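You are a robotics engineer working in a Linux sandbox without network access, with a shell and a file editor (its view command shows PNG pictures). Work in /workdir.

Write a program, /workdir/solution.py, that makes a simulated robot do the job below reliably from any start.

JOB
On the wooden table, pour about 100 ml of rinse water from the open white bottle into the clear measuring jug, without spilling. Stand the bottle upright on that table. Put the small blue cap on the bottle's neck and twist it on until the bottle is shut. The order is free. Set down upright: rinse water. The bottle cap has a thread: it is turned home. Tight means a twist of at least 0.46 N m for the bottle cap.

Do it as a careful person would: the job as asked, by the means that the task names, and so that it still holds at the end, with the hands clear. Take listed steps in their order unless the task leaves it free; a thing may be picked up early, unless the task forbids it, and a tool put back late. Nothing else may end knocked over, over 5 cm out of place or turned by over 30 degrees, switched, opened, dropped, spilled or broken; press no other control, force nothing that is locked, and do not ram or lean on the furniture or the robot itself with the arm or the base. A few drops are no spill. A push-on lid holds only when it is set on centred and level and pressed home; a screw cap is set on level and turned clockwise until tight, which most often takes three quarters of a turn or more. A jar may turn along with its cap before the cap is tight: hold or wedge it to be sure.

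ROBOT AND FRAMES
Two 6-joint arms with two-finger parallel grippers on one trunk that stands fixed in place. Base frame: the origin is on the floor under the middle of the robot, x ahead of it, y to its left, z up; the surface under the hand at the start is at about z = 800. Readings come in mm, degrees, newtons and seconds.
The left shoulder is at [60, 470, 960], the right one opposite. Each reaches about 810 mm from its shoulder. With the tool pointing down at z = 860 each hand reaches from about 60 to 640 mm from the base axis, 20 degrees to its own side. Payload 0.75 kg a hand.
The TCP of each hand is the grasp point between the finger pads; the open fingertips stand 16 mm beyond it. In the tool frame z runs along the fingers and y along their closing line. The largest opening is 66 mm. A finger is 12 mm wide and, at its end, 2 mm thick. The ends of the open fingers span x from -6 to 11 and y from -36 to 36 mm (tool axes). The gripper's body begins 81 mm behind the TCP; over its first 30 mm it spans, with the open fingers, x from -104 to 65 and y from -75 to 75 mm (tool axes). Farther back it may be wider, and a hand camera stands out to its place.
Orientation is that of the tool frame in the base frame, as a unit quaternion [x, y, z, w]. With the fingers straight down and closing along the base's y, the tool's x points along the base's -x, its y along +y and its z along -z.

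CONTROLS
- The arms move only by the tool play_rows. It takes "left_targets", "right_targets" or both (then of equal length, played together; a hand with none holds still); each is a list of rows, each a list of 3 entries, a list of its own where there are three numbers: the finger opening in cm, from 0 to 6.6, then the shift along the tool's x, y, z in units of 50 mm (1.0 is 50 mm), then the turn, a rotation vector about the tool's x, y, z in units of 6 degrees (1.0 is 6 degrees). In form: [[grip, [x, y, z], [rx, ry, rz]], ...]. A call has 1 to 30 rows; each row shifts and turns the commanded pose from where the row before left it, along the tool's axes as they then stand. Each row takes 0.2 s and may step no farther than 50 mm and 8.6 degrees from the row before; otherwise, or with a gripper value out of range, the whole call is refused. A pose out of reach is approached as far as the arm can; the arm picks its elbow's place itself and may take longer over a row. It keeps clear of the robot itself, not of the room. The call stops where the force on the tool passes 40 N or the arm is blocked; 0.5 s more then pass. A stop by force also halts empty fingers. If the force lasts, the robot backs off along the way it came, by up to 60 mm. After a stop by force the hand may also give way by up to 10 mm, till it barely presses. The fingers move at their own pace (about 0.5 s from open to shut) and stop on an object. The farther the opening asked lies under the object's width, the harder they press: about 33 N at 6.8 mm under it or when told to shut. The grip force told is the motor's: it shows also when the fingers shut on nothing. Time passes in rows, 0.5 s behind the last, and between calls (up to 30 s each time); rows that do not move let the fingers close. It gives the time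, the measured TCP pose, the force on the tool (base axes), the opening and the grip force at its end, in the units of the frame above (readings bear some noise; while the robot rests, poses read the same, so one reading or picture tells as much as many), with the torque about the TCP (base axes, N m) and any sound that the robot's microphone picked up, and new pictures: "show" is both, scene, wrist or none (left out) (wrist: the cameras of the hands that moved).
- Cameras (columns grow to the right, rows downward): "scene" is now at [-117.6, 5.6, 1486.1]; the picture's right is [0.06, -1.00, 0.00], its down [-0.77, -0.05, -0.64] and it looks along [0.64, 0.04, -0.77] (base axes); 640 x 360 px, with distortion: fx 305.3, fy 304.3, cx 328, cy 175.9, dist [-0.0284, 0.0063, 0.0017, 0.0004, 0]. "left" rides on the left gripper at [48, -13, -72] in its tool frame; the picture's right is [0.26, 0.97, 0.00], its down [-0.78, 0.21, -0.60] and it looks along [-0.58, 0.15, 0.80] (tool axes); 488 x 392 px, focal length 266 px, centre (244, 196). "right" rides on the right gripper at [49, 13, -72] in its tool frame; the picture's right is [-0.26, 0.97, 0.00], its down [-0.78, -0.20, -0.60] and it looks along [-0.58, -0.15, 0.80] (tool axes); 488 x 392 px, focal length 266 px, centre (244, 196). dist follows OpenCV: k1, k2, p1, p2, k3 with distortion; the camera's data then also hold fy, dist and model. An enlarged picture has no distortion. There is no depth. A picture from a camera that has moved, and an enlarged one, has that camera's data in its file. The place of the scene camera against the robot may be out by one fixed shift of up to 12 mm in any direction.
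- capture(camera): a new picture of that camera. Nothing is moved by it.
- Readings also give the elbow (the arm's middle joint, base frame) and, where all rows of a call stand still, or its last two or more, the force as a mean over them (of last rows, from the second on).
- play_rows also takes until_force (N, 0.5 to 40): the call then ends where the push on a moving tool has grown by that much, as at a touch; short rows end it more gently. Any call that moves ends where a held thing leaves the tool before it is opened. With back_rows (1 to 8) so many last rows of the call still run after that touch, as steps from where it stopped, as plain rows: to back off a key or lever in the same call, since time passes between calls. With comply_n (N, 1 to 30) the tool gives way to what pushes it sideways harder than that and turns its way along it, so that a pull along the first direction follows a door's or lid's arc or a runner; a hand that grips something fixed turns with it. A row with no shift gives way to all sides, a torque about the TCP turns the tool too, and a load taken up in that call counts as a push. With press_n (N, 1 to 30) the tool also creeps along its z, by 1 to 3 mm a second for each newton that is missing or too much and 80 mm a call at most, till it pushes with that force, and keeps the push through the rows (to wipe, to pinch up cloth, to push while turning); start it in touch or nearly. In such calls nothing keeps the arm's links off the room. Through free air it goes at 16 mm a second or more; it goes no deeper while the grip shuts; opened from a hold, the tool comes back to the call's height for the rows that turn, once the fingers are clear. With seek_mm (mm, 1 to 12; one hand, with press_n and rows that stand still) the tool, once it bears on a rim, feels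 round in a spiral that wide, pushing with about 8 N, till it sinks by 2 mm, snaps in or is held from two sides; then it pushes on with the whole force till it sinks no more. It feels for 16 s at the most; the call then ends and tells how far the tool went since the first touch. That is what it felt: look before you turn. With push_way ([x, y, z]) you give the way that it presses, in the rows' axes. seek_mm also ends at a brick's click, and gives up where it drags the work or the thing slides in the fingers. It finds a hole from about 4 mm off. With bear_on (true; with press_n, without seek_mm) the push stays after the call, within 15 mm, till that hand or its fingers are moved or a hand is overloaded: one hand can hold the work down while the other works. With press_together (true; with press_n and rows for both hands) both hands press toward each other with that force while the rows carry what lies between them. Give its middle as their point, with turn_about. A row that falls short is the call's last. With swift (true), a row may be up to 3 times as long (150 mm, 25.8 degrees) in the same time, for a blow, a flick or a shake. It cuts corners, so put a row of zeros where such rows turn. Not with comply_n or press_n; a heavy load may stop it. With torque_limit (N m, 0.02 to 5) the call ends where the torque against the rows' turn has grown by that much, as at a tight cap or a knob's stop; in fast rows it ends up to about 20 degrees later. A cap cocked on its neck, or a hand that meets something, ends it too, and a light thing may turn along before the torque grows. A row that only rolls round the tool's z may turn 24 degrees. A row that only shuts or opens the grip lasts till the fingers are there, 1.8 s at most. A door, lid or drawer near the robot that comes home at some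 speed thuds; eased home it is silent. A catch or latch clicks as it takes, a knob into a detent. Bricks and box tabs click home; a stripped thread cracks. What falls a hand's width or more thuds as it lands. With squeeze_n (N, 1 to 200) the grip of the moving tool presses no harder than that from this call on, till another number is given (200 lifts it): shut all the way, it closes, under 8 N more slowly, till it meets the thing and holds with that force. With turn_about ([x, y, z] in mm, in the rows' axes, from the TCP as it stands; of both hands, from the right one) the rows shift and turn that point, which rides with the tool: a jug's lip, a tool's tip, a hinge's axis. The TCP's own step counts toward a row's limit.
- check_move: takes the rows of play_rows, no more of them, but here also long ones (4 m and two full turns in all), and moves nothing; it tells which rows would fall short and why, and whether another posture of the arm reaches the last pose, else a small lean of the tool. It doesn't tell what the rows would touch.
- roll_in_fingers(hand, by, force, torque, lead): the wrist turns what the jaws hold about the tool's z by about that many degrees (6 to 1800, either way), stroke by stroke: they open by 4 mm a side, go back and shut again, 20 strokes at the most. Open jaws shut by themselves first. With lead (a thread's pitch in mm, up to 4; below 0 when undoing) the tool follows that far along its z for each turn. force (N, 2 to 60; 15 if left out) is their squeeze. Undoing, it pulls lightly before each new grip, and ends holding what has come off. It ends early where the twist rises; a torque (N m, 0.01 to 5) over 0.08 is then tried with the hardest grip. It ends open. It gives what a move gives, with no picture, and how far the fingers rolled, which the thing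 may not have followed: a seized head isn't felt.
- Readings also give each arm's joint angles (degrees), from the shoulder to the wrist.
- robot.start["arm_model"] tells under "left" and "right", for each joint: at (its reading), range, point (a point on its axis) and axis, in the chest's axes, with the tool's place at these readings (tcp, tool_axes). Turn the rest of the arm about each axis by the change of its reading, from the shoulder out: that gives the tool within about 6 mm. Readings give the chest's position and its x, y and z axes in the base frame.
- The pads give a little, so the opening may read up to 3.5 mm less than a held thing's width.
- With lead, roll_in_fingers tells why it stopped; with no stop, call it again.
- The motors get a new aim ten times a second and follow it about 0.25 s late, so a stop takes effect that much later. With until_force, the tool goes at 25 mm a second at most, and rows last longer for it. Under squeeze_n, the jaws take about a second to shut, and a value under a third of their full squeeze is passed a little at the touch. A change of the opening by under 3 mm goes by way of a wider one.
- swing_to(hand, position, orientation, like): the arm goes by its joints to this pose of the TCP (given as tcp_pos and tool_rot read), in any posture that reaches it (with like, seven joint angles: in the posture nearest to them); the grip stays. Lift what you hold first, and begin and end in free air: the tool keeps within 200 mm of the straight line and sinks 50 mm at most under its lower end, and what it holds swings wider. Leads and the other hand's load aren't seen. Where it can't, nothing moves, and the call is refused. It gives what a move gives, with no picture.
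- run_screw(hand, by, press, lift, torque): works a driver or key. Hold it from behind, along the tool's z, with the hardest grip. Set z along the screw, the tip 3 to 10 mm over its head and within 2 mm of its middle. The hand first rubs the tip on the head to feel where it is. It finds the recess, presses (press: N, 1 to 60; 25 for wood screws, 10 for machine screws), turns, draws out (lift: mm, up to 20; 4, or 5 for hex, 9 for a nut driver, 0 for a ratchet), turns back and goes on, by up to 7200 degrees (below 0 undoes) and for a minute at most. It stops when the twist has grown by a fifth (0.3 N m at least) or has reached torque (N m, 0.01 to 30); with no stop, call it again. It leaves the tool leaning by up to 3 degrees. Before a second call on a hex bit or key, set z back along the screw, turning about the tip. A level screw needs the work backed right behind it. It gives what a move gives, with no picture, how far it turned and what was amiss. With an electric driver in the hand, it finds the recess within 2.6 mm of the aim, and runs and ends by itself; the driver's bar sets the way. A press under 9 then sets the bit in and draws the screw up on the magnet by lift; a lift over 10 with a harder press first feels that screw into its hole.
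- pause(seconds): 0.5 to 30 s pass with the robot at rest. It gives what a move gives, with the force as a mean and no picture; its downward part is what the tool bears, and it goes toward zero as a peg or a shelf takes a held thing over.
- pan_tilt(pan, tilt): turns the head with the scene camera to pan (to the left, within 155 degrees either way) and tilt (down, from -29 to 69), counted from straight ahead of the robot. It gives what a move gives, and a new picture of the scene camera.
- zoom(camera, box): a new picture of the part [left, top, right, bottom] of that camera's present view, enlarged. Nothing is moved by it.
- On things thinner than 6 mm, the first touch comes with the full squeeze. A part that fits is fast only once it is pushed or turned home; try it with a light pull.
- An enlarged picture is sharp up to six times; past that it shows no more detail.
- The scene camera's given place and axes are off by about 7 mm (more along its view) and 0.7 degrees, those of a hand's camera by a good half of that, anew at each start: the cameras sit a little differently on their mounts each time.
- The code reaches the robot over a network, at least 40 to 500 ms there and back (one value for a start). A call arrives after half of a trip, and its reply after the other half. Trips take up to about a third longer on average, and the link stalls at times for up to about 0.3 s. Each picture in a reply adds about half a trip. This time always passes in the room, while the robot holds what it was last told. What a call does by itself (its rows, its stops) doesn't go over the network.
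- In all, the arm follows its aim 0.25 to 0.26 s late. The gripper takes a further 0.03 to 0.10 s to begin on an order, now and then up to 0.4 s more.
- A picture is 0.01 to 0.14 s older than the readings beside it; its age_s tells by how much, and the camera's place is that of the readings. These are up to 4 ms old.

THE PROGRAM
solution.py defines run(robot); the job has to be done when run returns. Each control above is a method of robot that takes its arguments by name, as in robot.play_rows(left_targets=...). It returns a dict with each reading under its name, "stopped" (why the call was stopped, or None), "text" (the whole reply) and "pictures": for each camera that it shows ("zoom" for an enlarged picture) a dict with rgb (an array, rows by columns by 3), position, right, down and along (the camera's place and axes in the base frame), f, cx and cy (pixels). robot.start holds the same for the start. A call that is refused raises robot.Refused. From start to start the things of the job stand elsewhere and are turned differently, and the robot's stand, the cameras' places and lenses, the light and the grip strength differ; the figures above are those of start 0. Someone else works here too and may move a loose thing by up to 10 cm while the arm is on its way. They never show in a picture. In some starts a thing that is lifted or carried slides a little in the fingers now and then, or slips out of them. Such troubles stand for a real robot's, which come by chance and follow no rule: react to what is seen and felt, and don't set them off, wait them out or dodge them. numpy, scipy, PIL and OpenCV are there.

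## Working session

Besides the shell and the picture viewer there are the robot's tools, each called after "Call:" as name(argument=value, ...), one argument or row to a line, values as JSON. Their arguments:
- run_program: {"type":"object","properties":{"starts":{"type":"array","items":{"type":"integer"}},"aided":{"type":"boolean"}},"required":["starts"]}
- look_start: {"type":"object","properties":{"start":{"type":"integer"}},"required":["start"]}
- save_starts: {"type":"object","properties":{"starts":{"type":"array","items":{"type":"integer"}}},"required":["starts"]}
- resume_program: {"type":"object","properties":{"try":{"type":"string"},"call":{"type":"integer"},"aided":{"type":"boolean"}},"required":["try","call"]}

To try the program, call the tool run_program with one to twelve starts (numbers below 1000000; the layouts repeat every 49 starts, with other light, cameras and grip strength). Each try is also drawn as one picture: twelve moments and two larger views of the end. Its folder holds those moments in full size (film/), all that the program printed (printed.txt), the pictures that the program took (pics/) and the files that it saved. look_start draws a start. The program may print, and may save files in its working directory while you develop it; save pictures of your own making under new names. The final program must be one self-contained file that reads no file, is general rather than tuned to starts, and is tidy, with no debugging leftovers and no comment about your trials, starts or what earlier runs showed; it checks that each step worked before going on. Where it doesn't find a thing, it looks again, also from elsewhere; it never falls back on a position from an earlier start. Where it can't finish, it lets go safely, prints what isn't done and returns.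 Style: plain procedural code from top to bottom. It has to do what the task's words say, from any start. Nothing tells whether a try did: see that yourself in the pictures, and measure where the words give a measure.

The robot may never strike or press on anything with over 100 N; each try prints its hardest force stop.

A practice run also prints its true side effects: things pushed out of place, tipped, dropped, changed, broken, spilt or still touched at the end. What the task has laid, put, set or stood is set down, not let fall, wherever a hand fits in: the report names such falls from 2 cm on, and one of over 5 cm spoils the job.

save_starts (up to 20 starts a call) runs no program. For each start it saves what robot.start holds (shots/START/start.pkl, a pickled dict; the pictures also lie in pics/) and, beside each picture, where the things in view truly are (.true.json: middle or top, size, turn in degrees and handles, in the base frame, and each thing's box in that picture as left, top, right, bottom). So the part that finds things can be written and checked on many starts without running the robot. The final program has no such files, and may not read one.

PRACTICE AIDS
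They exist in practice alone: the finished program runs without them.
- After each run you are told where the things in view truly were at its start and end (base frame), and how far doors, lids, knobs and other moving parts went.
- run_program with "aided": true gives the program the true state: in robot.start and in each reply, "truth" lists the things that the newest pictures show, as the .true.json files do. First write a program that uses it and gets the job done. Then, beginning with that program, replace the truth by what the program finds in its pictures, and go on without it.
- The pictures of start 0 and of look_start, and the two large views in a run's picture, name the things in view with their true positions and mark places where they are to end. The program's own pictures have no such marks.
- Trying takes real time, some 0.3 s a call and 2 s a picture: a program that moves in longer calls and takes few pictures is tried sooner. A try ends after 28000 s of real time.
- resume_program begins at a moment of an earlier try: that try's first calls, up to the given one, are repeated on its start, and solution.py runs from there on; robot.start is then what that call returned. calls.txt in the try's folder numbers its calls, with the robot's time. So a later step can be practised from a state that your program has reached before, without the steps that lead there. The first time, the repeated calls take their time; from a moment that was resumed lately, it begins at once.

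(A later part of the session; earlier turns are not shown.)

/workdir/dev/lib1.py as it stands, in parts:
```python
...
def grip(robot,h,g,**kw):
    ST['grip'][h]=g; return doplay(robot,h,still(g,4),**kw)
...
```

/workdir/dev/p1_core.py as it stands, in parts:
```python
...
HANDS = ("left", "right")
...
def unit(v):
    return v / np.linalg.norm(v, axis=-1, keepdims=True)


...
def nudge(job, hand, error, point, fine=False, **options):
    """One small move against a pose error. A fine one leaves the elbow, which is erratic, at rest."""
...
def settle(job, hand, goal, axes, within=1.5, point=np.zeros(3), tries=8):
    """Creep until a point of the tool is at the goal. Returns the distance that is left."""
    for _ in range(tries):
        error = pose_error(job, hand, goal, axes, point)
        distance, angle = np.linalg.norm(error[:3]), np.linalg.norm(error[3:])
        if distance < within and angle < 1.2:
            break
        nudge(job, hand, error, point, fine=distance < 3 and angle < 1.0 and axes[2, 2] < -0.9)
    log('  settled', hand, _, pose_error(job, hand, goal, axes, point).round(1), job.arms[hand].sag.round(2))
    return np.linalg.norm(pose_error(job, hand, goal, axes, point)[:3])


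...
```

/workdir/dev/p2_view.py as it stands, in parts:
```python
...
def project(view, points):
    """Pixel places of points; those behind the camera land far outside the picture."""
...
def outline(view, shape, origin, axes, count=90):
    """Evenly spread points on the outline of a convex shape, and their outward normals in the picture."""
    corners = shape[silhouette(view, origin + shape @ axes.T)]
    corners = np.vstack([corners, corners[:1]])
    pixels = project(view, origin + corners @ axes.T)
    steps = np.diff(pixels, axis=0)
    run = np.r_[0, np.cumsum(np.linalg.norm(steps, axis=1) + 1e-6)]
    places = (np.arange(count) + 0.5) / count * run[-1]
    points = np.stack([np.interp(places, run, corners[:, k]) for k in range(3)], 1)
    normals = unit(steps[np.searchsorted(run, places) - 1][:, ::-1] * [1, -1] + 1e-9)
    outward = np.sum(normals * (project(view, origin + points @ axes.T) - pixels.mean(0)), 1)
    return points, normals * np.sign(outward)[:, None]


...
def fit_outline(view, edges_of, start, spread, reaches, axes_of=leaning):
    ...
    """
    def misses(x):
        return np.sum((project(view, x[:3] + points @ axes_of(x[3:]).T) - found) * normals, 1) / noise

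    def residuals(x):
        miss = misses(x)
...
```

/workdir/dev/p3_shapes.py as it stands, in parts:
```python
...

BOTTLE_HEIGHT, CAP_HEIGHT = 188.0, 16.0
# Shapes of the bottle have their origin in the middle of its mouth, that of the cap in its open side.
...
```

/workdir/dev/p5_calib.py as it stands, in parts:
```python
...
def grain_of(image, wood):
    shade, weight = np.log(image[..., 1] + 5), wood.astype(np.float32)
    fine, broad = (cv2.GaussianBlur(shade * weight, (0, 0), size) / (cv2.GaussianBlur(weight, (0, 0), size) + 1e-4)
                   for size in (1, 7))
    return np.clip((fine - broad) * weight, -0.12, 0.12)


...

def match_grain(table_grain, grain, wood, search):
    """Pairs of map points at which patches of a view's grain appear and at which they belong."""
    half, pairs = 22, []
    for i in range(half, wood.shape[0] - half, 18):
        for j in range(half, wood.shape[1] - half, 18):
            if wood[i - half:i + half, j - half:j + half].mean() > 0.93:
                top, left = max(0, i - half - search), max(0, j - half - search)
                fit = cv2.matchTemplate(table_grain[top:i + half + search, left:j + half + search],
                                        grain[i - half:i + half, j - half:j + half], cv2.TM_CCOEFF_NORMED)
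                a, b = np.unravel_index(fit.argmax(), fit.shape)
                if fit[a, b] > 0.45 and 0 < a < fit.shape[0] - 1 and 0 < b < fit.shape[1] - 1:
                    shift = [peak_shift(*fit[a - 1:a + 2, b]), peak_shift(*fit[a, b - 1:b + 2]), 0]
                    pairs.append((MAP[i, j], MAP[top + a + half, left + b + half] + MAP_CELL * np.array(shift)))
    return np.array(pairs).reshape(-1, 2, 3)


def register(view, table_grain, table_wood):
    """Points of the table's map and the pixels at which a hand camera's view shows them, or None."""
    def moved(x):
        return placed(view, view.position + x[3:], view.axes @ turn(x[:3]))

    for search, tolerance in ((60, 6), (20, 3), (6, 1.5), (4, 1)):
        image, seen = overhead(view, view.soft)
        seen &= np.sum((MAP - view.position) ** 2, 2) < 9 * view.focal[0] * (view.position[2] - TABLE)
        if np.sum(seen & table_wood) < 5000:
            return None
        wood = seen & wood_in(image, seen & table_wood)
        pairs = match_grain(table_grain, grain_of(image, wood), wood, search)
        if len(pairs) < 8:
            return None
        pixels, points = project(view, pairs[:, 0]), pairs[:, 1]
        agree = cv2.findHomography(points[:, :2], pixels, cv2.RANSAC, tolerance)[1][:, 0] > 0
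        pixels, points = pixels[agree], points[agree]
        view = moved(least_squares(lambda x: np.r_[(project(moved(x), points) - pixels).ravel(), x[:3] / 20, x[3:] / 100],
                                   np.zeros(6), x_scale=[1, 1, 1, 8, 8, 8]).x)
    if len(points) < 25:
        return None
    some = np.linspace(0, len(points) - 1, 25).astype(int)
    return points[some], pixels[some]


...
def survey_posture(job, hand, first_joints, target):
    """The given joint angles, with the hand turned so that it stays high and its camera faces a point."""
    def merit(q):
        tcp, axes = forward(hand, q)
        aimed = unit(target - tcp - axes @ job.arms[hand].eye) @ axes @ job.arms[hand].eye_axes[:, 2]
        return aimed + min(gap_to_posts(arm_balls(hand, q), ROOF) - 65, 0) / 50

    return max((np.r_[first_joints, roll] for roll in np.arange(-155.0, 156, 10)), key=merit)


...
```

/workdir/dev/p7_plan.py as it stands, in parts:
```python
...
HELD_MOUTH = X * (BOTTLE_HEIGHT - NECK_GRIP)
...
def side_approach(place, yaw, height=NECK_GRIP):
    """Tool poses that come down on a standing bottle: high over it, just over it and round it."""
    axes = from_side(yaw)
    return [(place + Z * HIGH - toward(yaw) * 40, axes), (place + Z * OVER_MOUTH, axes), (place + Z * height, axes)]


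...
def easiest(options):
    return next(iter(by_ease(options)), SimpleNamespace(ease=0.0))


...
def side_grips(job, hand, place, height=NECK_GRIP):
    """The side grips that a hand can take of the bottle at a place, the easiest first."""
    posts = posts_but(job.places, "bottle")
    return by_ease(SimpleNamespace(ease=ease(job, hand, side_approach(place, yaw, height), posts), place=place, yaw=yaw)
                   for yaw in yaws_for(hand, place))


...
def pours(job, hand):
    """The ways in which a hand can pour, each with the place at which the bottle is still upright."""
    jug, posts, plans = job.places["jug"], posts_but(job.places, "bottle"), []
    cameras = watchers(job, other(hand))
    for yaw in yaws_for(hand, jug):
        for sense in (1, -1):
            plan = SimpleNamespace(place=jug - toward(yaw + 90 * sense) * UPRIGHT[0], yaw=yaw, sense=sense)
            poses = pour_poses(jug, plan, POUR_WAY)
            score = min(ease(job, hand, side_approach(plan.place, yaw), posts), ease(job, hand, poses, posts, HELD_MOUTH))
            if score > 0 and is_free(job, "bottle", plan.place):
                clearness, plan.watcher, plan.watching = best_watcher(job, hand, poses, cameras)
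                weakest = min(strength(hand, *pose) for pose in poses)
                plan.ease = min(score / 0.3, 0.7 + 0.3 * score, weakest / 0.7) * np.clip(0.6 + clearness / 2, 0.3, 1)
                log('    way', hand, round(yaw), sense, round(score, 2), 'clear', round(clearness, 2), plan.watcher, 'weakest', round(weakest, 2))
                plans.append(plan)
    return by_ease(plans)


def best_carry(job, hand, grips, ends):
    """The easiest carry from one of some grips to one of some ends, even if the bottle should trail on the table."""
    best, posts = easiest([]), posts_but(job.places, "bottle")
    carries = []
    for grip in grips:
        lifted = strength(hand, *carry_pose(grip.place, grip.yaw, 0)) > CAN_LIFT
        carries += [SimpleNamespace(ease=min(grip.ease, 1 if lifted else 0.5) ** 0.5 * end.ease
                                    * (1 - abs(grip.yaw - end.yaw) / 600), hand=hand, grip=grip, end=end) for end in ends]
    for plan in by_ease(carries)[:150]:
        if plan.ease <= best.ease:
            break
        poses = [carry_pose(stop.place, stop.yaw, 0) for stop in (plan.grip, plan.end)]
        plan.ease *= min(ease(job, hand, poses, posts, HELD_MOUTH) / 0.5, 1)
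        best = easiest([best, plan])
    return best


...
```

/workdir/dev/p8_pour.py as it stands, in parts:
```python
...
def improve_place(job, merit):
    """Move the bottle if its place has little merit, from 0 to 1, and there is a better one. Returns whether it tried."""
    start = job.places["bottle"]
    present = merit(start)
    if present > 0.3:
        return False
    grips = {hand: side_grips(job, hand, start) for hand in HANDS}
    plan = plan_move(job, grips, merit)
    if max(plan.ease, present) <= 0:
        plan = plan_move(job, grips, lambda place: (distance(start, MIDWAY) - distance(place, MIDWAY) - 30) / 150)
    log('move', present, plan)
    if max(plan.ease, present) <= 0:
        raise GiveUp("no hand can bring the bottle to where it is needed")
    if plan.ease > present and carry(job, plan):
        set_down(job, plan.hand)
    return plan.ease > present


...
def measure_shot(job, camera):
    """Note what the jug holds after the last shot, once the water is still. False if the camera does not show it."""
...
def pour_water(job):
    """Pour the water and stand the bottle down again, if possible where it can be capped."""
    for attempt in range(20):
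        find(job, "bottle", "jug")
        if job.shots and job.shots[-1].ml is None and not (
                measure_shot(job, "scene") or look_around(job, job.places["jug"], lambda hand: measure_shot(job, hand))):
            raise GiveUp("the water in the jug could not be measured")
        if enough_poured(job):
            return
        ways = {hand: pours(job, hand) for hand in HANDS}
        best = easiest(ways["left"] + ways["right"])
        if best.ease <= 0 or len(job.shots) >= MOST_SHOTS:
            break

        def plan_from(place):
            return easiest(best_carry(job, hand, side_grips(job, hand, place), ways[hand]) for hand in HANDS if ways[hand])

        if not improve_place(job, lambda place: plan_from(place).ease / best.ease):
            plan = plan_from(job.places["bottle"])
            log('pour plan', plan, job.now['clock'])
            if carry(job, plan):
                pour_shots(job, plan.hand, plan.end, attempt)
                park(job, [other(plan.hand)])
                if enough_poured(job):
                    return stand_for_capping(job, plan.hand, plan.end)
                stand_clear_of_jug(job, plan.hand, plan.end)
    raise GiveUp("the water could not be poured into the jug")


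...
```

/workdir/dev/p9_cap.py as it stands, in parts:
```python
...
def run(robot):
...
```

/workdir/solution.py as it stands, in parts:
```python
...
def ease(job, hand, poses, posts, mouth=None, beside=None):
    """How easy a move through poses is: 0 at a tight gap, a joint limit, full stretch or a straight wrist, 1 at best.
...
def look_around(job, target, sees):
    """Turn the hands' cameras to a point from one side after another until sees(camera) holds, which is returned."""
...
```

```bash
cd /workdir/dev; cat p9_cap.py; cat x_log.py; cat strip.py
```

```text
# ---------------------------------------------------------------- capping

# How far below the rim the cap's open side is at least once the cap is seated.
SEATED = 6.0
# Twists in N m: the one to stop at, and the least that counts as tight with the friction of the wrist in it.
FIRM_TWIST, LEAST_TWIST = 0.78, 0.6
# A cap that gets tight within a smaller turn is cocked.
LEAST_TURN = 170.0


def cap_in_fingers(job, hand):
    """Note where the cap sits in the hand. Returns its pose (open side and lean), None if unclear, and the view."""
    arm = job.arms[hand]
    tcp, axes = tool_pose(job, hand)
    guess = tcp + axes @ arm.cap
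    view = look_at(job, hand, guess, 36)
    lean = np.degrees([axes[1, 2], -axes[0, 2]])
    starts = [np.r_[guess + axes[:, 2] * slide, lean + axes[:2, 1] * pivot] for slide in (0, 7) for pivot in (0, -7, 7)]
    pose, share = best_fit(view, held_cap_edges, starts, [5, 5, 5, 8, 8], (5, 2, 0.7, 0.5))
    log('  cap in hand', round(share, 2), (axes.T @ (pose[:3] - tcp)).round(1), 'lean', pose[3:].round(1), 'pivot', (axes[:2, :2].T @ (pose[3:] - lean)).round(1), opening(job, hand), job.now['clock'])
    keep('cap', hand, view, pose, share)
    if share < 0.35:
        wait(job, 0.5)
        return None, view
    arm.cap = axes.T @ (pose[:3] - tcp)
    return pose, view


def close_on_cap(job, grip):
    """Come down on the cap, watching it, and grip it. False if things have moved, or if it was missed."""
    hand, planned = grip.hand, job.places["cap"]
    over, (near, axes), (at, _) = top_approach(hand, planned, grip.yaw, grip.lean)
    travel(job, hand, posture(hand, *over))
    if any(has_moved(job, thing) for thing in ("cap", "jug", "bottle")):
        return False
    cap = np.r_[planned[:2], job.arms[hand].table]
    for goal, within in ((near, 2.5), (at + Z * 12, 1.2)):
        glide(job, hand, [(goal + cap - planned, axes)], mm=20)
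        settle(job, hand, goal + cap - planned, axes, within, tries=5)
        cap = sight(job, hand, "cap", cap, 2.0)
        if cap is None:
            rise_clear(job, hand)
            return False
    settle(job, hand, at + cap - planned, axes, 1.2)
    set_grip(job, hand, 0)
    log('cap gripped', opening(job, hand), job.now['clock'])
    if not 34 < opening(job, hand) < 39:
        rise_clear(job, hand)
        return False
    arm, (tcp, axes) = job.arms[hand], tool_pose(job, hand)
    arm.cap, arm.table, job.places["cap"], job.cap_grip = axes.T @ (cap - tcp), cap[2], np.r_[cap[:2], TABLE], grip
    return True


def lay_cap(job, hand):
    """Bring the cap down to its place on the table, and let go."""
    arm, (tcp, axes) = job.arms[hand], tool_pose(job, hand)
    if distance(tcp, job.places["bottle"]) < 30:
        glide(job, hand, [(np.r_[tcp[:2], TABLE + OVER_NECK], axes)], mm=10, free=False)
    if tcp[2] > TABLE + 120:
        over, (near, axes), _ = top_approach(hand, job.places["cap"], job.cap_grip.yaw, job.cap_grip.lean)
        travel(job, hand, posture(hand, *over))
        glide(job, hand, [(near, axes)], mm=20)
    tcp = np.r_[job.places["cap"][:2], arm.table] - axes @ arm.cap
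    glide(job, hand, [(tcp + Z * 12, axes)], mm=15)
    settle(job, hand, tcp + Z * 8, axes, 2.5, tries=3)
    glide(job, hand, [(tcp - Z * 4, axes)], mm=4, free=False)
    rise_clear(job, hand)


def fetch_cap(job):
    """Find all three things, and bring the cap to where a hand can grip it from straight above if it lies farther off."""
    for _ in range(8):
        find(job, "bottle", "jug", "cap")
        start = job.places["cap"]
        if easiest(grip for hand in HANDS for grip in cap_grips(job, hand, {"cap": start})).ease > 0.15:
            return
        grip = easiest(grip for hand in HANDS for lean in (15, 28) for grip in cap_grips(job, hand, job.places, lean))
        if grip.ease <= 0:
            break
        hand, axes = grip.hand, top_approach(grip.hand, start, grip.yaw, grip.lean)[0][1]
        ways = ([(start + Z * 45, axes), (place + Z * 45, axes)] for place in free_places(job, "cap", start)
                if easiest(cap_grips(job, hand, {**job.places, "cap": place})).ease > 0.8)
        way = next((way for way in ways if ease(job, hand, way, posts_but(job.places, "cap")) > 0), None)
        log('fetch', grip, way and way[1][0])
        if way is None:
            break
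        if close_on_cap(job, grip):
            glide(job, hand, way, mm=15)
            job.places["cap"] = np.r_[way[1][0][:2], TABLE]
            cap_in_fingers(job, hand)
            lay_cap(job, hand)
    raise GiveUp("the cap is out of reach")


def cap_over_neck(job, hand, mouth):
    """The bottle's mouth, from the same picture as the held cap's place; None if either is not found."""
    cap, view = cap_in_fingers(job, hand)
    if cap is None:
        return None
    hiding = [cap[:3] + CAP @ leaning(cap[3:]).T]
    pose, share = fit_outline(view, lambda *seen: ring_edges(*seen, hiding), np.r_[mouth, 0, 0], [5, 5, 2, 0.3, 0.3],
                              (6, 2, 0.7, 0.5))
    log('  neck', round(share, 2), pose[:3].round(1), 'cap-neck', (cap[:3] - pose[:3]).round(1))
    return pose[:3] if share > 0.4 else None


def seat_cap(job, hand):
    """Hook the held cap over the neck at a slant, level it and push it down. Returns whether it is seated."""
    arm = job.arms[hand]
    mouth = np.r_[job.places["bottle"][:2], arm.table + BOTTLE_HEIGHT]
    level = from_above(heading(-tool_pose(job, hand)[1][:, 0]))
    slanted, aside = level @ turn(Y * -8), level[:, 0] * 1.5
    for _ in range(4):
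        glide(job, hand, [(mouth + aside + Z * 18 - slanted @ arm.cap, slanted)], mm=10)
        for height, within in ((15, 2.5), (5, 1.0), (5, 1.0)):
            settle(job, hand, mouth + aside + Z * height, slanted, within, arm.cap)
            mouth = cap_over_neck(job, hand, mouth)
            if mouth is None:
                return False
        for shift, axes in ((aside - Z * 4, slanted), (-aside - Z * 5, slanted), (-aside / 2 - Z * 8, level),
                            (-Z * 13, level)):
            nudge(job, hand, pose_error(job, hand, mouth + shift, axes, arm.cap), arm.cap, axes is slanted, free=False)
        cap, _ = cap_in_fingers(job, hand)
        if cap is None:
            return False
        log('seated?', (cap[:3] - mouth).round(1), cap[3:].round(1), job.now['clock'])
        if mouth[2] - cap[2] > SEATED and np.linalg.norm(cap[3:]) < 3.5:
            return True
        glide(job, hand, [(mouth + Z * 16 - level @ arm.cap, level)], mm=5, free=False)
    return False


def grip_deeper(job, hand):
    """Take a new, full grip of the seated cap, and bear down on it again."""
    arm, (tcp, axes) = job.arms[hand], tool_pose(job, hand)
    cap, level, arm.cap = tcp + axes @ arm.cap, from_above(heading(-axes[:, 0])), Z * CAP_GRIP
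    set_grip(job, hand, 50)
    settle(job, hand, cap, level, 1.2, arm.cap)
    set_grip(job, hand, 0)
    nudge(job, hand, pose_error(job, hand, cap - Z * 5, level, arm.cap), arm.cap, free=False)
    log('deeper', cap_in_fingers(job, hand)[0])


def twist_of(job, hand):
    """The twist with which the hand turns the cap clockwise, in N m."""
    return -float(job.now[hand + "_ft_torque"] @ read_pose(job.now, hand)[1][:, 2])


def twist_tight(job, hand):
    """Turn the seated cap clockwise, taking new grips as needed. Returns the twist reached and the angle turned."""
    turned, twists = 0.0, [0.0]
    while turned < 900 and max(twists) < FIRM_TWIST:
        if SIDE[hand] * read_joints(job.now, hand)[5] > 155:
            set_grip(job, hand, 50)
            roll(job, hand, -240)
            set_grip(job, hand, 0)
        step = 5.0 if twists[-1] > 0.25 else 12.0
        roll(job, hand, step)
        turned += step
        twists.append(twist_of(job, hand))
        log('  twist', turned, round(twists[-1], 2), job.now[other(hand) + '_ft_torque'], opening(job, hand), opening(job, other(hand)), (tool_pose(job, hand)[0]).round(1), round(tool_pose(job, other(hand))[0][2], 1))
        if len(twists) > 8 and min(twists[-8:]) > 0.3 and max(twists[-4:]) < max(twists[-8:-4]) + 0.02:
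            break
    return max(twists), turned


def hold_bottle(job, hand, yaw):
    """Take a light hold of the standing bottle's shoulder, bearing down so that the fingers do not ride up it."""
    if not reach_round_bottle(job, hand, yaw, SHOULDER_GRIP):
        return False
    tcp, axes = tool_pose(job, hand)
    set_grip(job, hand, 0, squeeze=8)
    log('holding', hand, opening(job, hand), job.now[hand + '_grasp_force'], round(tool_pose(job, hand)[0][2] - tcp[2], 1))
    glide(job, hand, [(tcp - Z * 18, axes)], mm=5, free=False)
    log('holding', hand, opening(job, hand), job.now[hand + '_grasp_force'], round(tool_pose(job, hand)[0][2] - tcp[2], 1), job.now['clock'])
    if not 40 < opening(job, hand) < WIDE_OPEN - 1.5:
        release(job, hand)
        return False
    return True


def release(job, hand):
    """Stop pressing, open the hand and lift it clear."""
    relax(job, hand)
    rise_clear(job, hand)


def screw_on(job, grip):
    """Pick the cap up, seat it and twist it on. Returns the twist reached, or None with the cap back on the table."""
    hand, arm = grip.hand, job.arms[grip.hand]
    if not close_on_cap(job, grip):
        return None
    over, near, _ = top_approach(hand, job.places["cap"], grip.yaw, 0)
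    glide(job, hand, [(near[0] - Z * 20, near[1])], mm=8)
    if cap_in_fingers(job, hand)[0] is not None and arm.cap[2] < CAP_GRIP + 4:
        glide(job, hand, [near, over], mm=20)
        above = posture(hand, job.places["bottle"] + Z * OVER_NECK, from_above(0))
        travel(job, hand, np.r_[above[:5], arm.offsets[5] - 160 * SIDE[hand]])
        for _ in range(3):
            if cap_in_fingers(job, hand)[0] is None or not seat_cap(job, hand):
                break
            checkpoint(job, 'seated')
            if arm.cap[2] > CAP_GRIP + 2:
                grip_deeper(job, hand)
            set_grip(job, other(hand), 0)
            twist, turned = twist_tight(job, hand)
            log('twisted', twist, turned)
            if turned > LEAST_TURN:
                release(job, hand)
                return twist
            roll(job, hand, -turned)
    lay_cap(job, hand)
    return None


def cap_is_on(job):
    """Whether a camera shows the cap level and low on the neck of the standing bottle."""
    def shows_cap(camera):
        if not confirm(job, camera, "bottle", job.places["bottle"]):
            return False
        guess = job.places["bottle"] + Z * (BOTTLE_HEIGHT - 11)
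        view = look_at(job, camera, guess, 40)
        pose, share = fit_outline(view, cap_edges, [*guess, 0, 0], [1, 1, 4, 2, 2], (5, 3))
        log('final', round(share, 2), (pose[:3] - guess).round(1), pose[3:].round(1))
        keep('final', view, pose)
        return share > 0.5 and abs(pose[2] - guess[2]) < 5

    find(job, "bottle")
    return shows_cap("scene") or look_around(job, job.places["bottle"] + Z * BOTTLE_HEIGHT, shows_cap)


def shut_bottle(job):
    """Hold the bottle with one hand, and with the other put the cap on and twist it tight."""
    for _ in range(16):
        fetch_cap(job)
        if improve_place(job, lambda place: plan_capping(job, place).ease):
            continue
        plan = plan_capping(job, job.places["bottle"])
        holder = other(plan.grip.hand)
        log('cap plan', plan, job.now['clock'])
        if hold_bottle(job, holder, plan.hold.yaw):
            twist = screw_on(job, plan.grip)
            park(job, [plan.grip.hand])
            release(job, holder)
            if twist is not None:
                if twist < LEAST_TWIST or not cap_is_on(job):
                    raise GiveUp("the cap could not be twisted tight")
                return
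    raise GiveUp("the cap could not be put on the neck")


# ---------------------------------------------------------------- the job

def new_job(robot):
    start = robot.start
    return SimpleNamespace(robot=robot, now=start, scene_error=np.zeros(6), places={}, shots=[],
                           arms={hand: new_arm(start, hand) for hand in HANDS},
                           lenses={name: make_view(picture, None, None) for name, picture in start["pictures"].items()})


def let_go(job):
    """Put down what the hands hold, and draw them back."""
    for hand in HANDS:
        if job.arms[hand].cap is not None:
            lay_cap(job, hand)
        elif job.arms[hand].mouth is not None:
            set_down(job, hand)
    for hand in sorted(HANDS, key=lambda hand: -tool_pose(job, hand)[0][2]):
        if job.arms[hand].grip == 0 or tool_pose(job, hand)[0][2] < TABLE + OVER_NECK:
            release(job, hand)
        park(job, [hand])


def persist(job, step):
    """Do a step, and begin it anew whenever something has slipped out of a hand."""
    for _ in range(12):
        try:
            return step(job)
        except Dropped:
            log('DROPPED', job.now['clock'])
            let_go(job)
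    raise GiveUp("things kept slipping out of the hand")


def run(robot):
    job = new_job(robot)
    not_done = "the water is not poured and the bottle is not shut"
    try:
        park(job)
        calibrate(job)
        checkpoint(job, 'calibrated')
        persist(job, fetch_cap)
        persist(job, pour_water)
        checkpoint(job, 'poured')
        not_done = "the bottle is not shut"
        persist(job, shut_bottle)
        print(f"Done: about {job.shots[-1].ml:.0f} ml are poured, the bottle stands upright and its cap is tight.")
    except (GiveUp, robot.Refused) as reason:
        print(f"Not done: {not_done}, because {reason}.")
        try:
            persist(job, let_go)
        except (GiveUp, robot.Refused) as reason:
            print(f"The hands could not be cleared, because {reason}.")


import pickle, time, traceback
np.set_printoptions(suppress=True, linewidth=220, legacy='1.25')
KEPT=[]; CALLS=[0]
LOGF=[None]
def log(*a): print(*a, flush=True, file=LOGF[0])
def slim(o):
    if isinstance(o,SimpleNamespace) and hasattr(o,'rgb'): return dict(view=1,jpg=cv2.imencode('.png',o.rgb)[1],position=o.position,axes=o.axes,f=o.focal[0],fy=o.focal[1],cx=o.centre[0],cy=o.centre[1],dist=o.dist)
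    return o
def keep(*a): KEPT.append(tuple(slim(o) for o in a))
def checkpoint(job,name):
    log('CHECKPOINT',name,'call',CALLS[0],'clock',job.now['clock'],'cpu',round(time.process_time()),'wall',round(time.time()-T0))
    pickle.dump({k:v for k,v in vars(job).items() if k not in('robot','now')},open(name+'.pkl','wb'))
class Counting:
    def __init__(s,r): s.r=r; s.start=r.start; s.Refused=r.Refused; s.press=None
    def __getattr__(s,n):
        def f(**k):
            CALLS[0]+=1
            r=getattr(s.r,n)(**k)
            if r.get('sound'): log('SOUND',r['sound'],r.get('clock'))
            p=[l for l in r.get('text','').split('\n') if l.startswith('hardest press')]
            if p and p!=s.press: s.press=p; log('PRESS',p,r.get('clock'),CALLS[0],r.get('left_joint angles'),r.get('right_joint angles'))
            return r
        return f
def restore(robot,path):
    job=SimpleNamespace(**pickle.load(open(path,'rb'))); job.robot=robot; job.now=robot.start
    return job
T0=time.time()
main=run
def run(robot):
    if 'experiment' not in globals(): LOGF[0]=open('log.txt','w')
    try: (globals().get('experiment') or main)(Counting(robot))
    except Exception: print(traceback.format_exc())
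    print('cpu',round(time.process_time()),'wall',round(time.time()-T0),'calls',CALLS[0])
    pickle.dump(KEPT,open('log.pkl','wb'))
"""Print the final program: the parts joined, without the lines that serve development."""
import glob, re
text = "".join(open(f).read() for f in sorted(glob.glob("p[1-9]_*.py")))
lines = [l for l in text.split("\n") if not re.match(r"\s*(log|keep|checkpoint)\(", l)]
print("\n".join(lines).rstrip("\n"))
```

```bash
cd /workdir/dev; mkdir -p old/c10; cp p[1-9]_*.py old/c10/
python3 - <<'EOF'
import re
def sub(f, a, b):
    s=open(f).read(); assert s.count(a)==1,(f,a,s.count(a)); open(f,'w').write(s.replace(a,b))
sub('p1_core.py','''        distance, angle = np.linalg.norm(error[:3]), np.linalg.norm(error[3:])
        if distance < within and angle < 1.2:
            break
        nudge(job, hand, error, point, fine=distance < 3 and angle < 1.0 and axes[2, 2] < -0.9)''','''        gap, angle = np.linalg.norm(error[:3]), np.linalg.norm(error[3:])
        if gap < within and angle < 1.2:
            break
        nudge(job, hand, error, point, fine=gap < 3 and angle < 1.0 and axes[2, 2] < -0.9)''')
sub('p2_view.py','''    run = np.r_[0, np.cumsum(np.linalg.norm(steps, axis=1) + 1e-6)]
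    places = (np.arange(count) + 0.5) / count * run[-1]
    points = np.stack([np.interp(places, run, corners[:, k]) for k in range(3)], 1)
    normals = unit(steps[np.searchsorted(run, places) - 1][:, ::-1] * [1, -1] + 1e-9)''','''    lengths = np.r_[0, np.cumsum(np.linalg.norm(steps, axis=1) + 1e-6)]
    places = (np.arange(count) + 0.5) / count * lengths[-1]
    points = np.stack([np.interp(places, lengths, corners[:, k]) for k in range(3)], 1)
    normals = unit(steps[np.searchsorted(lengths, places) - 1][:, ::-1] * [1, -1] + 1e-9)''')
sub('p3_shapes.py','BOTTLE_HEIGHT, CAP_HEIGHT = 188.0, 16.0','BOTTLE_HEIGHT = 188.0')
sub('p5_calib.py','def match_grain(table_grain, grain, wood, search):','def match_grain(table_grain, grain, wood, reach):')
sub('p5_calib.py','''                top, left = max(0, i - half - search), max(0, j - half - search)
                fit = cv2.matchTemplate(table_grain[top:i + half + search, left:j + half + search],''','''                top, left = max(0, i - half - reach), max(0, j - half - reach)
                fit = cv2.matchTemplate(table_grain[top:i + half + reach, left:j + half + reach],''')
sub('p5_calib.py','''    for search, tolerance in ((60, 6)''','''    def misses(x):
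        return np.r_[(project(moved(x), points) - pixels).ravel(), x[:3] / 20, x[3:] / 100]

    for reach, tolerance in ((60, 6)''')
sub('p5_calib.py','grain_of(image, wood), wood, search)','grain_of(image, wood), wood, reach)')
sub('p5_calib.py','''        view = moved(least_squares(lambda x: np.r_[(project(moved(x), points) - pixels).ravel(), x[:3] / 20, x[3:] / 100],
                                   np.zeros(6), x_scale=[1, 1, 1, 8, 8, 8]).x)''','''        view = moved(least_squares(misses, np.zeros(6), x_scale=[1, 1, 1, 8, 8, 8]).x)''')
sub('p5_calib.py','(np.r_[first_joints, roll] for roll in np.arange','(np.r_[first_joints, last] for last in np.arange')
sub('p7_plan.py','''            score = min(ease(job, hand, side_approach(plan.place, yaw), posts), ease(job, hand, poses, posts, HELD_MOUTH))''','''            score = min(ease(job, hand, side_approach(plan.place, yaw), posts),
                        ease(job, hand, poses, posts, HELD_MOUTH))''')
sub('p7_plan.py','''        carries += [SimpleNamespace(ease=min(grip.ease, 1 if lifted else 0.5) ** 0.5 * end.ease
                                    * (1 - abs(grip.yaw - end.yaw) / 600), hand=hand, grip=grip, end=end) for end in ends]''','''        start = min(grip.ease, 1 if lifted else 0.5) ** 0.5
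        carries += [SimpleNamespace(ease=start * end.ease * (1 - abs(grip.yaw - end.yaw) / 600),
                                    hand=hand, grip=grip, end=end) for end in ends]''')
sub('p8_pour.py','''"""Move the bottle if its place has little merit, from 0 to 1, and there is a better one. Returns whether it tried."""''','''"""Move the bottle if its place has little merit (0 to 1) and there is a better one. Returns whether it tried."""''')
sub('p8_pour.py','''        if job.shots and job.shots[-1].ml is None and not (
                measure_shot(job, "scene") or look_around(job, job.places["jug"], lambda hand: measure_shot(job, hand))):''','''        if job.shots and job.shots[-1].ml is None and not (
                measure_shot(job, "scene") or look_around(job, job.places["jug"], partial(measure_shot, job))):''')
sub('p8_pour.py','''            return easiest(best_carry(job, hand, side_grips(job, hand, place), ways[hand]) for hand in HANDS if ways[hand])''','''            return easiest(best_carry(job, hand, side_grips(job, hand, place), ways[hand])
                           for hand in HANDS if ways[hand])''')
sub('p9_cap.py','''"""Find all three things, and bring the cap to where a hand can grip it from straight above if it lies farther off."""''','''"""Find all three things, and bring the cap nearer if no hand can grip it from straight above."""''')
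EOF
./build.sh final; awk 'length>120{print FILENAME": "FNR": "length}' ../solution.py; grep -n "log(\|keep(\|checkpoint\|open(\|pickle" ../solution.py; ./build.sh; cat mock.py | head -60; cat brief.sh
```

```text
1740 ../solution.py
539:    shade = np.log(view.soft[..., 1] + 5)
731:    hue = np.diff(np.log(image + 3), axis=2)
737:    shade, weight = np.log(image[..., 1] + 5), wood.astype(np.float32)
1818 ../solution.py
"""Kinematic dry run: exact arms, perception by truth, random disturbances."""
from v import *
import t9, v, io, contextlib
G=v.__dict__
class World:
    def __init__(s,n,trouble):
        s.rng=np.random.default_rng(n); j=t9.mkjob(n); s.table=j.table; s.trouble=trouble
        s.pose={k:[p.copy()+(Z*188 if k=='bottle' else 0),np.eye(3)] for k,p in j.places.items()}
        s.start=pickle.load(open(f'/workdir/shots/{n}/start.pkl','rb'))
        s.q={h:read_joints(s.start,h) for h in HANDS}; s.aim={h:read_pose(s.start,h) for h in HANDS}
        s.open={h:66. for h in HANDS}; s.held={h:None for h in HANDS}; s.t=0; s.ml=0; s.turned=0; s.calls=0; s.notes=[]; s.moved=False; s.mingap=(99,''); s.Refused=OverflowError
    def reply(s):
        r=dict(clock=s.t,stopped=None,text='')
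        for h in HANDS:
            p,R=forward(h,s.q[h]); r[h+'_tcp_pos']=p; r[h+'_tool_rot']=Rotation.from_matrix(R).as_quat(); r[h+'_joint angles']=np.insert(s.q[h],2,0); r[h+'_opening']=s.open[h]; r[h+'_grasp_force']=0
            r[h+'_ft_torque']=-R[:,2]*max(0,s.turned-240)*0.031; r[h+'_contact_force']=np.zeros(3)
        s.calls+=1
        return r
    def play_rows(s,left_targets=None,right_targets=None,**k):
        for h,rows in (('left',left_targets),('right',right_targets)):
            if rows is None: continue
            assert 1<=len(rows)<=30
            for g,d,w in rows:
                d=np.array(d)*50; w=np.array(w)*6; assert np.linalg.norm(d)<=50 and np.linalg.norm(w)<=8.6 and 0<=g<=6.6
                p,R=s.aim[h]; s.aim[h]=p+R@d,R@turn(w); p,R=s.aim[h]; p=p.copy(); s.t+=.2
                q=posture(h,p,R)
                if q is None: s.notes.append('unreachable '+h); continue
                p,R=forward(h,np.clip(s.q[h],q-STICKING*1.1,q+STICKING*1.1))
                if s.held[h]:
                    name,lp,lR=s.held[h]; z=(p+R@lp)[2]
                    floor=988 if name=='bottle' else (978 if distance(p+R@lp,s.pose['bottle'][0])<4 else 800)
                    if z<floor: p[2]+=floor-z
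                q=posture(h,p,R)
                if q is None: s.notes.append('unreachable '+h); continue
                if np.any(q<JOINT_RANGE[:,0]) or np.any(q>JOINT_RANGE[:,1]): s.notes.append('limit %s %s'%(h,q.round()))
                if np.abs(q-s.q[h]).max()>40: s.notes.append('jump %s %s'%(h,(q-s.q[h]).round()))
                s.q[h]=q
                if g*10<s.open[h]-1 and not s.held[h]:
                    s.open[h]=g*10
                    for name,(op,oR) in s.pose.items():
                        l=R.T@(op-p)
                        if name=='bottle' and distance(op,p)<5 and 0<op[2]-p[2]<50: s.open[h]=30.3 if op[2]-p[2]<25 else 56; s.held[h]=[name,l,R.T@oR]
                        if name=='cap' and distance(op,p)<12 and 5<p[2]-op[2]<28: s.open[h]=36.2; s.held[h]=[name,l,R.T@oR]
                elif g*10>s.open[h]:
                    s.open[h]=g*10; s.held[h]=None
                if s.held[h] and s.open[h]<50:
                    name,lp,lR=s.held[h]
                    high=(p+R@lp)[2]>(1000 if name=='bottle' else 820) and not(name=='cap' and distance(p,s.pose['bottle'][0])<30 and p[2]<1010)
                    if high and s.trouble==2 and s.rng.random()<.01: s.held[h][1]=lp=lp-lR[:,2]*s.rng.uniform(5,10); s.notes.append('slide '+name)
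                    s.pose[name]=[p+R@lp,R@lR]
                    if high and s.trouble==3 and not s.moved and s.rng.random()<.03 and (R@lR)[2,2]>.99:
                        s.moved=True; s.held[h]=None; s.open[h]=0; s.pose[name][0][2]=988 if name=='bottle' else 800; s.notes.append('drop '+name)
                    if name=='cap' and abs(s.pose[name][0][2]-978)<1: s.turned+=w[2]
                    if name=='bottle': 
                        tilt=np.degrees(np.arccos(min(1,s.pose[name][1][2,2]))); s.ml=max(s.ml,(tilt-78.3)*19)
                if s.trouble==1 and not s.moved:
                    name=['bottle','jug','cap'][s.seed%3]
                    if np.linalg.norm(p-s.pose[name][0])<(170 if name!='jug' else 300) and not any(x and x[0]==name for x in s.held.values()):
                        for _ in range(100):
                            new=s.pose[name][0]+toward(s.rng.uniform(0,360))*s.rng.uniform(40,100)
#!/bin/bash
for f in "$@"; do echo; echo == $f; grep -v -e '^  twist' -e '^SHOT' -e "^    way" -e "^    at" -e travel -e settled -e confirm -e sight -e 'down ' -e '  neck' -e 'cap in hand' -e 'PRESS' -h /workdir/runs/$f/log.txt /workdir/runs/$f/printed.txt -s | sed -e 's/namespace//g; s/array//g; s/\([0-9]\.[0-9][0-9]\)[0-9]*/\1/g; s/  */ /g; s/watching=([^)]*)//' | cut -c1-230 | awk '/in hand/{ if ($0 ~ /slide/) {match($0,/slide [-0-9.]+/); s=substr($0,RSTART+6,RLENGTH-6); match($0,/opening [-0-9.]+/); o=substr($0,RSTART+8,RLENGTH-8); printf " [%s|%s]", s,o; next}} /carried/{printf " c%s%s", $2, ($3=="True"?"":"d"); next} /halfway/{printf " HALF"; next} /level/{printf " L=%s", $(NF-2); next} /swung/{printf " SW"; next} {printf "\n%s", $0}' ; done
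```

```bash
cd /workdir/dev; (time python3 mock.py 0 0 7 18 30 45) 2>&1 | tail -12; (python3 mock.py 1 3 4 5) 2>&1 | tail -4;  (python3 mock.py 3 9 10) 2>&1 | tail -3
```

```text
0 Done: about 99 ml are poured, the bottle stands upright and  | t 203 calls 100 cpu 8 gap 19 jug grips 1 1 []
7 Done: about 99 ml are poured, the bottle stands upright and  | t 265 calls 125 cpu 12 gap 15 jug grips 3 1 []
18 Done: about 100 ml are poured, the bottle stands upright and | t 267 calls 127 cpu 7 gap 15 jug grips 2 2 []
30 Done: about 99 ml are poured, the bottle stands upright and  | t 269 calls 127 cpu 15 gap 15 jug grips 3 1 []
45 Done: about 100 ml are poured, the bottle stands upright and | t 252 calls 120 cpu 9 gap 19 jug grips 2 1 []

real	0m53.822s
user	0m53.142s
sys	0m0.250s
3 Done: about 100 ml are poured, the bottle stands upright and | t 218 calls 105 cpu 8 gap 19 jug grips 1 1 ['moved bottle [465.  18. 988.]']
4 Done: about 99 ml are poured, the bottle stands upright and  | t 225 calls 106 cpu 10 gap 20 jug grips 2 1 ['moved jug [ 687. -135.  800.]']
5 Done: about 100 ml are poured, the bottle stands upright and | t 247 calls 118 cpu 5 gap 20 jug grips 1 1 ['moved cap [500. 147. 800.]']
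9 Done: about 100 ml are poured, the bottle stands upright and | t 235 calls 113 cpu 6 gap 19 jug grips 2 1 ['drop bottle']
10 Done: about 100 ml are poured, the bottle stands upright and | t 227 calls 109 cpu 12 gap 19 jug grips 2 1 ['drop bottle']
```

Call:
run_program(
  starts=[75,76,77,79,80,81,82,83,84,85,86,87],
)

```text
start 75: the program ran to its end; ended at 429 s after 260 calls; force stops 0; side effects: none; picture: runs/060_start75/film.png
truly, at the start (base frame, mm): rinse water bottle middle [365.0, 137.0, 894.0], turned 49.0 degrees; measuring jug middle [424.0, -151.0, 872.0], turned -24.0 degrees; ring stand top [900.0, 50.0, 800.0], turned -90.0 degrees; bottle cap middle [470.0, 180.0, 808.0], turned -90.0 degrees
truly, at the end (base frame, mm): rinse water bottle middle [362.0, 117.0, 894.0], turned 43.0 degrees; measuring jug middle [424.0, -151.0, 872.0], turned -24.0 degrees; ring stand top [900.0, 50.0, 800.0], turned -90.0 degrees; bottle cap middle [362.0, 117.0, 984.0], turned 48.0 degrees
Done: about 101 ml are poured, the bottle stands upright and its cap is tight.
cpu 50 wall 812 calls 260

start 76: the program ran to its end; ended at 647 s after 404 calls; force stops 0; side effects: none; picture: runs/060_start76/film.png
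truly, at the start (base frame, mm): rinse water bottle middle [439.0, -127.0, 894.0], turned -29.0 degrees; measuring jug middle [613.0, -230.0, 872.0], turned 123.0 degrees; ring stand top [900.0, 100.0, 800.0], turned -90.0 degrees
truly, at the end (base frame, mm): rinse water bottle middle [329.0, 91.0, 894.0], turned -2.0 degrees; measuring jug middle [613.0, -230.0, 872.0], turned 123.0 degrees; ring stand top [900.0, 100.0, 800.0], turned -90.0 degrees; bottle cap middle [329.0, 91.0, 984.0], turned 0.0 degrees
Done: about 95 ml are poured, the bottle stands upright and its cap is tight.
cpu 65 wall 1078 calls 404

start 77: the program ran to its end; ended at 699 s after 446 calls; force stops 0; side effects: none; picture: runs/060_start77/film.png
truly, at the start (base frame, mm): rinse water bottle middle [634.0, 172.0, 894.0], turned -10.0 degrees; measuring jug middle [722.0, -221.0, 872.0], turned -164.0 degrees; ring stand top [900.0, 50.0, 800.0], turned -90.0 degrees; bottle cap middle [470.0, 180.0, 808.0], turned -90.0 degrees
truly, at the end (base frame, mm): rinse water bottle middle [370.0, 125.0, 894.0], turned 14.0 degrees; measuring jug middle [722.0, -221.0, 872.0], turned -164.0 degrees; ring stand top [900.0, 50.0, 800.0], turned -90.0 degrees; bottle cap middle [370.0, 125.0, 984.0], turned 45.0 degrees
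Done: about 94 ml are poured, the bottle stands upright and its cap is tight.
cpu 75 wall 1141 calls 446

start 79: the program ran to its end; ended at 655 s after 408 calls; force stops 0; side effects: none; picture: runs/060_start79/film.png
truly, at the start (base frame, mm): rinse water bottle middle [581.0, 148.0, 894.0], turned -32.0 degrees; measuring jug middle [685.0, -135.0, 872.0], turned -124.0 degrees; ring stand top [1000.0, 100.0, 800.0], turned -90.0 degrees
truly, at the end (base frame, mm): rinse water bottle middle [415.0, 167.0, 894.0], turned -16.0 degrees; measuring jug middle [685.0, -135.0, 872.0], turned -124.0 degrees; ring stand top [1000.0, 100.0, 800.0], turned -90.0 degrees; bottle cap middle [415.0, 167.0, 984.0], turned 17.0 degrees
Done: about 105 ml are poured, the bottle stands upright and its cap is tight.
cpu 64 wall 1095 calls 408

start 80: the program ran to its end; ended at 420 s after 246 calls; force stops 0; side effects: none; picture: runs/060_start80/film.png
truly, at the start (base frame, mm): rinse water bottle middle [529.0, -26.0, 894.0], turned 83.0 degrees; measuring jug middle [690.0, -261.0, 872.0], turned 25.0 degrees; ring stand top [950.0, 100.0, 800.0], turned -90.0 degrees; bottle cap middle [520.0, 230.0, 808.0], turned -90.0 degrees
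truly, at the end (base frame, mm): rinse water bottle middle [378.0, 128.0, 894.0], turned 93.0 degrees; measuring jug middle [690.0, -261.0, 872.0], turned 25.0 degrees; ring stand top [950.0, 100.0, 800.0], turned -90.0 degrees; bottle cap middle [378.0, 128.0, 984.0], turned 1.0 degrees
Done: about 107 ml are poured, the bottle stands upright and its cap is tight.
cpu 47 wall 898 calls 246

start 81: the program ran to its end; ended at 487 s after 271 calls; force stops 0; side effects: none; picture: runs/060_start81/film.png
truly, at the start (base frame, mm): rinse water bottle middle [604.0, 103.0, 894.0], turned -164.0 degrees; measuring jug middle [588.0, -143.0, 872.0], turned -59.0 degrees; ring stand top [850.0, 150.0, 800.0], turned -90.0 degrees; bottle cap middle [420.0, 280.0, 808.0], turned -90.0 degrees
truly, at the end (base frame, mm): rinse water bottle middle [364.0, 123.0, 894.0], turned -166.0 degrees; measuring jug middle [588.0, -143.0, 872.0], turned -59.0 degrees; ring stand top [850.0, 150.0, 800.0], turned -90.0 degrees; bottle cap middle [364.0, 123.0, 984.0], turned -7.0 degrees
Done: about 104 ml are poured, the bottle stands upright and its cap is tight.
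cpu 49 wall 986 calls 271

start 82: the program ran to its end; ended at 630 s after 365 calls; force stops 0; side effects: none; picture: runs/060_start82/film.png
truly, at the start (base frame, mm): rinse water bottle middle [477.0, -165.0, 894.0], turned 19.0 degrees; measuring jug middle [650.0, -232.0, 872.0], turned -76.0 degrees; ring stand top [950.0, 50.0, 800.0], turned -90.0 degrees
truly, at the end (base frame, mm): rinse water bottle middle [373.0, 131.0, 894.0], turned 44.0 degrees; measuring jug middle [650.0, -232.0, 872.0], turned -76.0 degrees; ring stand top [950.0, 50.0, 800.0], turned -90.0 degrees; bottle cap middle [373.0, 131.0, 984.0], turned 3.0 degrees
Done: about 100 ml are poured, the bottle stands upright and its cap is tight.
cpu 62 wall 1024 calls 365

start 83: the program ran to its end; ended at 520 s after 276 calls; force stops 9, the hardest at 57 N; side effects: water bottle tipped; spilled 239 ml or g; something was spilt; picture: runs/060_start83/film.png
truly, at the start (base frame, mm): rinse water bottle middle [639.0, 313.0, 894.0], turned 39.0 degrees; measuring jug middle [698.0, 129.0, 872.0], turned -53.0 degrees; ring stand top [850.0, 250.0, 800.0], turned -90.0 degrees; bottle cap middle [420.0, 380.0, 808.0], turned -90.0 degrees
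truly, at the end (base frame, mm): rinse water bottle middle [381.0, 290.0, 835.0], turned 23.0 degrees; measuring jug middle [698.0, 129.0, 872.0], turned -53.0 degrees; bottle cap middle [427.0, 382.0, 808.0], turned -93.0 degrees
Not done: the bottle is not shut, because the bottle was not found standing on the table.
cpu 52 wall 1024 calls 276

start 84: the program ran to its end; ended at 525 s after 307 calls; force stops 0; side effects: none; picture: runs/060_start84/film.png
truly, at the start (base frame, mm): rinse water bottle middle [612.0, -24.0, 894.0], turned -115.0 degrees; measuring jug middle [452.0, -266.0, 872.0], turned 14.0 degrees; ring stand top [900.0, 50.0, 800.0], turned -90.0 degrees; bottle cap middle [470.0, 180.0, 808.0], turned -90.0 degrees
truly, at the end (base frame, mm): rinse water bottle middle [327.0, 77.0, 894.0], turned -124.0 degrees; measuring jug middle [452.0, -266.0, 872.0], turned 14.0 degrees; ring stand top [900.0, 50.0, 800.0], turned -90.0 degrees; bottle cap middle [327.0, 77.0, 984.0], turned -2.0 degrees
Done: about 105 ml are poured, the bottle stands upright and its cap is tight.
cpu 54 wall 1048 calls 307

start 85: the program ran to its end; ended at 495 s after 274 calls; force stops 0; side effects: none; picture: runs/060_start85/film.png
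truly, at the start (base frame, mm): rinse water bottle middle [562.0, 52.0, 894.0], turned 136.0 degrees; measuring jug middle [689.0, -139.0, 872.0], turned 142.0 degrees; ring stand top [850.0, 150.0, 800.0], turned -90.0 degrees; bottle cap middle [420.0, 280.0, 808.0], turned -90.0 degrees
truly, at the end (base frame, mm): rinse water bottle middle [361.0, 128.0, 894.0], turned 173.0 degrees; measuring jug middle [689.0, -139.0, 872.0], turned 143.0 degrees; ring stand top [850.0, 150.0, 800.0], turned -90.0 degrees; bottle cap middle [361.0, 128.0, 984.0], turned -3.0 degrees
Done: about 101 ml are poured, the bottle stands upright and its cap is tight.
cpu 56 wall 922 calls 274

start 86: the program ran to its end; ended at 459 s after 261 calls; force stops 0; side effects: none; picture: runs/060_start86/film.png
truly, at the start (base frame, mm): rinse water bottle middle [543.0, 112.0, 894.0], turned 122.0 degrees; measuring jug middle [563.0, -188.0, 872.0], turned 11.0 degrees; ring stand top [850.0, 50.0, 800.0], turned -90.0 degrees; bottle cap middle [420.0, 180.0, 808.0], turned -90.0 degrees
truly, at the end (base frame, mm): rinse water bottle middle [320.0, 80.0, 894.0], turned 102.0 degrees; measuring jug middle [563.0, -188.0, 872.0], turned 11.0 degrees; ring stand top [850.0, 50.0, 800.0], turned -90.0 degrees; bottle cap middle [320.0, 80.0, 984.0], turned -12.0 degrees
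Done: about 100 ml are poured, the bottle stands upright and its cap is tight.
cpu 48 wall 868 calls 261

start 87: the program ran to its end; ended at 382 s after 245 calls; force stops 0; side effects: none; picture: runs/060_start87/film.png
truly, at the start (base frame, mm): rinse water bottle middle [370.0, -50.0, 894.0], turned 101.0 degrees; measuring jug middle [474.0, -260.0, 872.0], turned 159.0 degrees; ring stand top [950.0, 50.0, 800.0], turned -90.0 degrees
truly, at the end (base frame, mm): rinse water bottle middle [380.0, 116.0, 894.0], turned 158.0 degrees; measuring jug middle [474.0, -260.0, 872.0], turned 159.0 degrees; ring stand top [950.0, 50.0, 800.0], turned -90.0 degrees; bottle cap middle [380.0, 116.0, 984.0], turned 3.0 degrees
Done: about 96 ml are poured, the bottle stands upright and its cap is tight.
cpu 51 wall 788 calls 245
```

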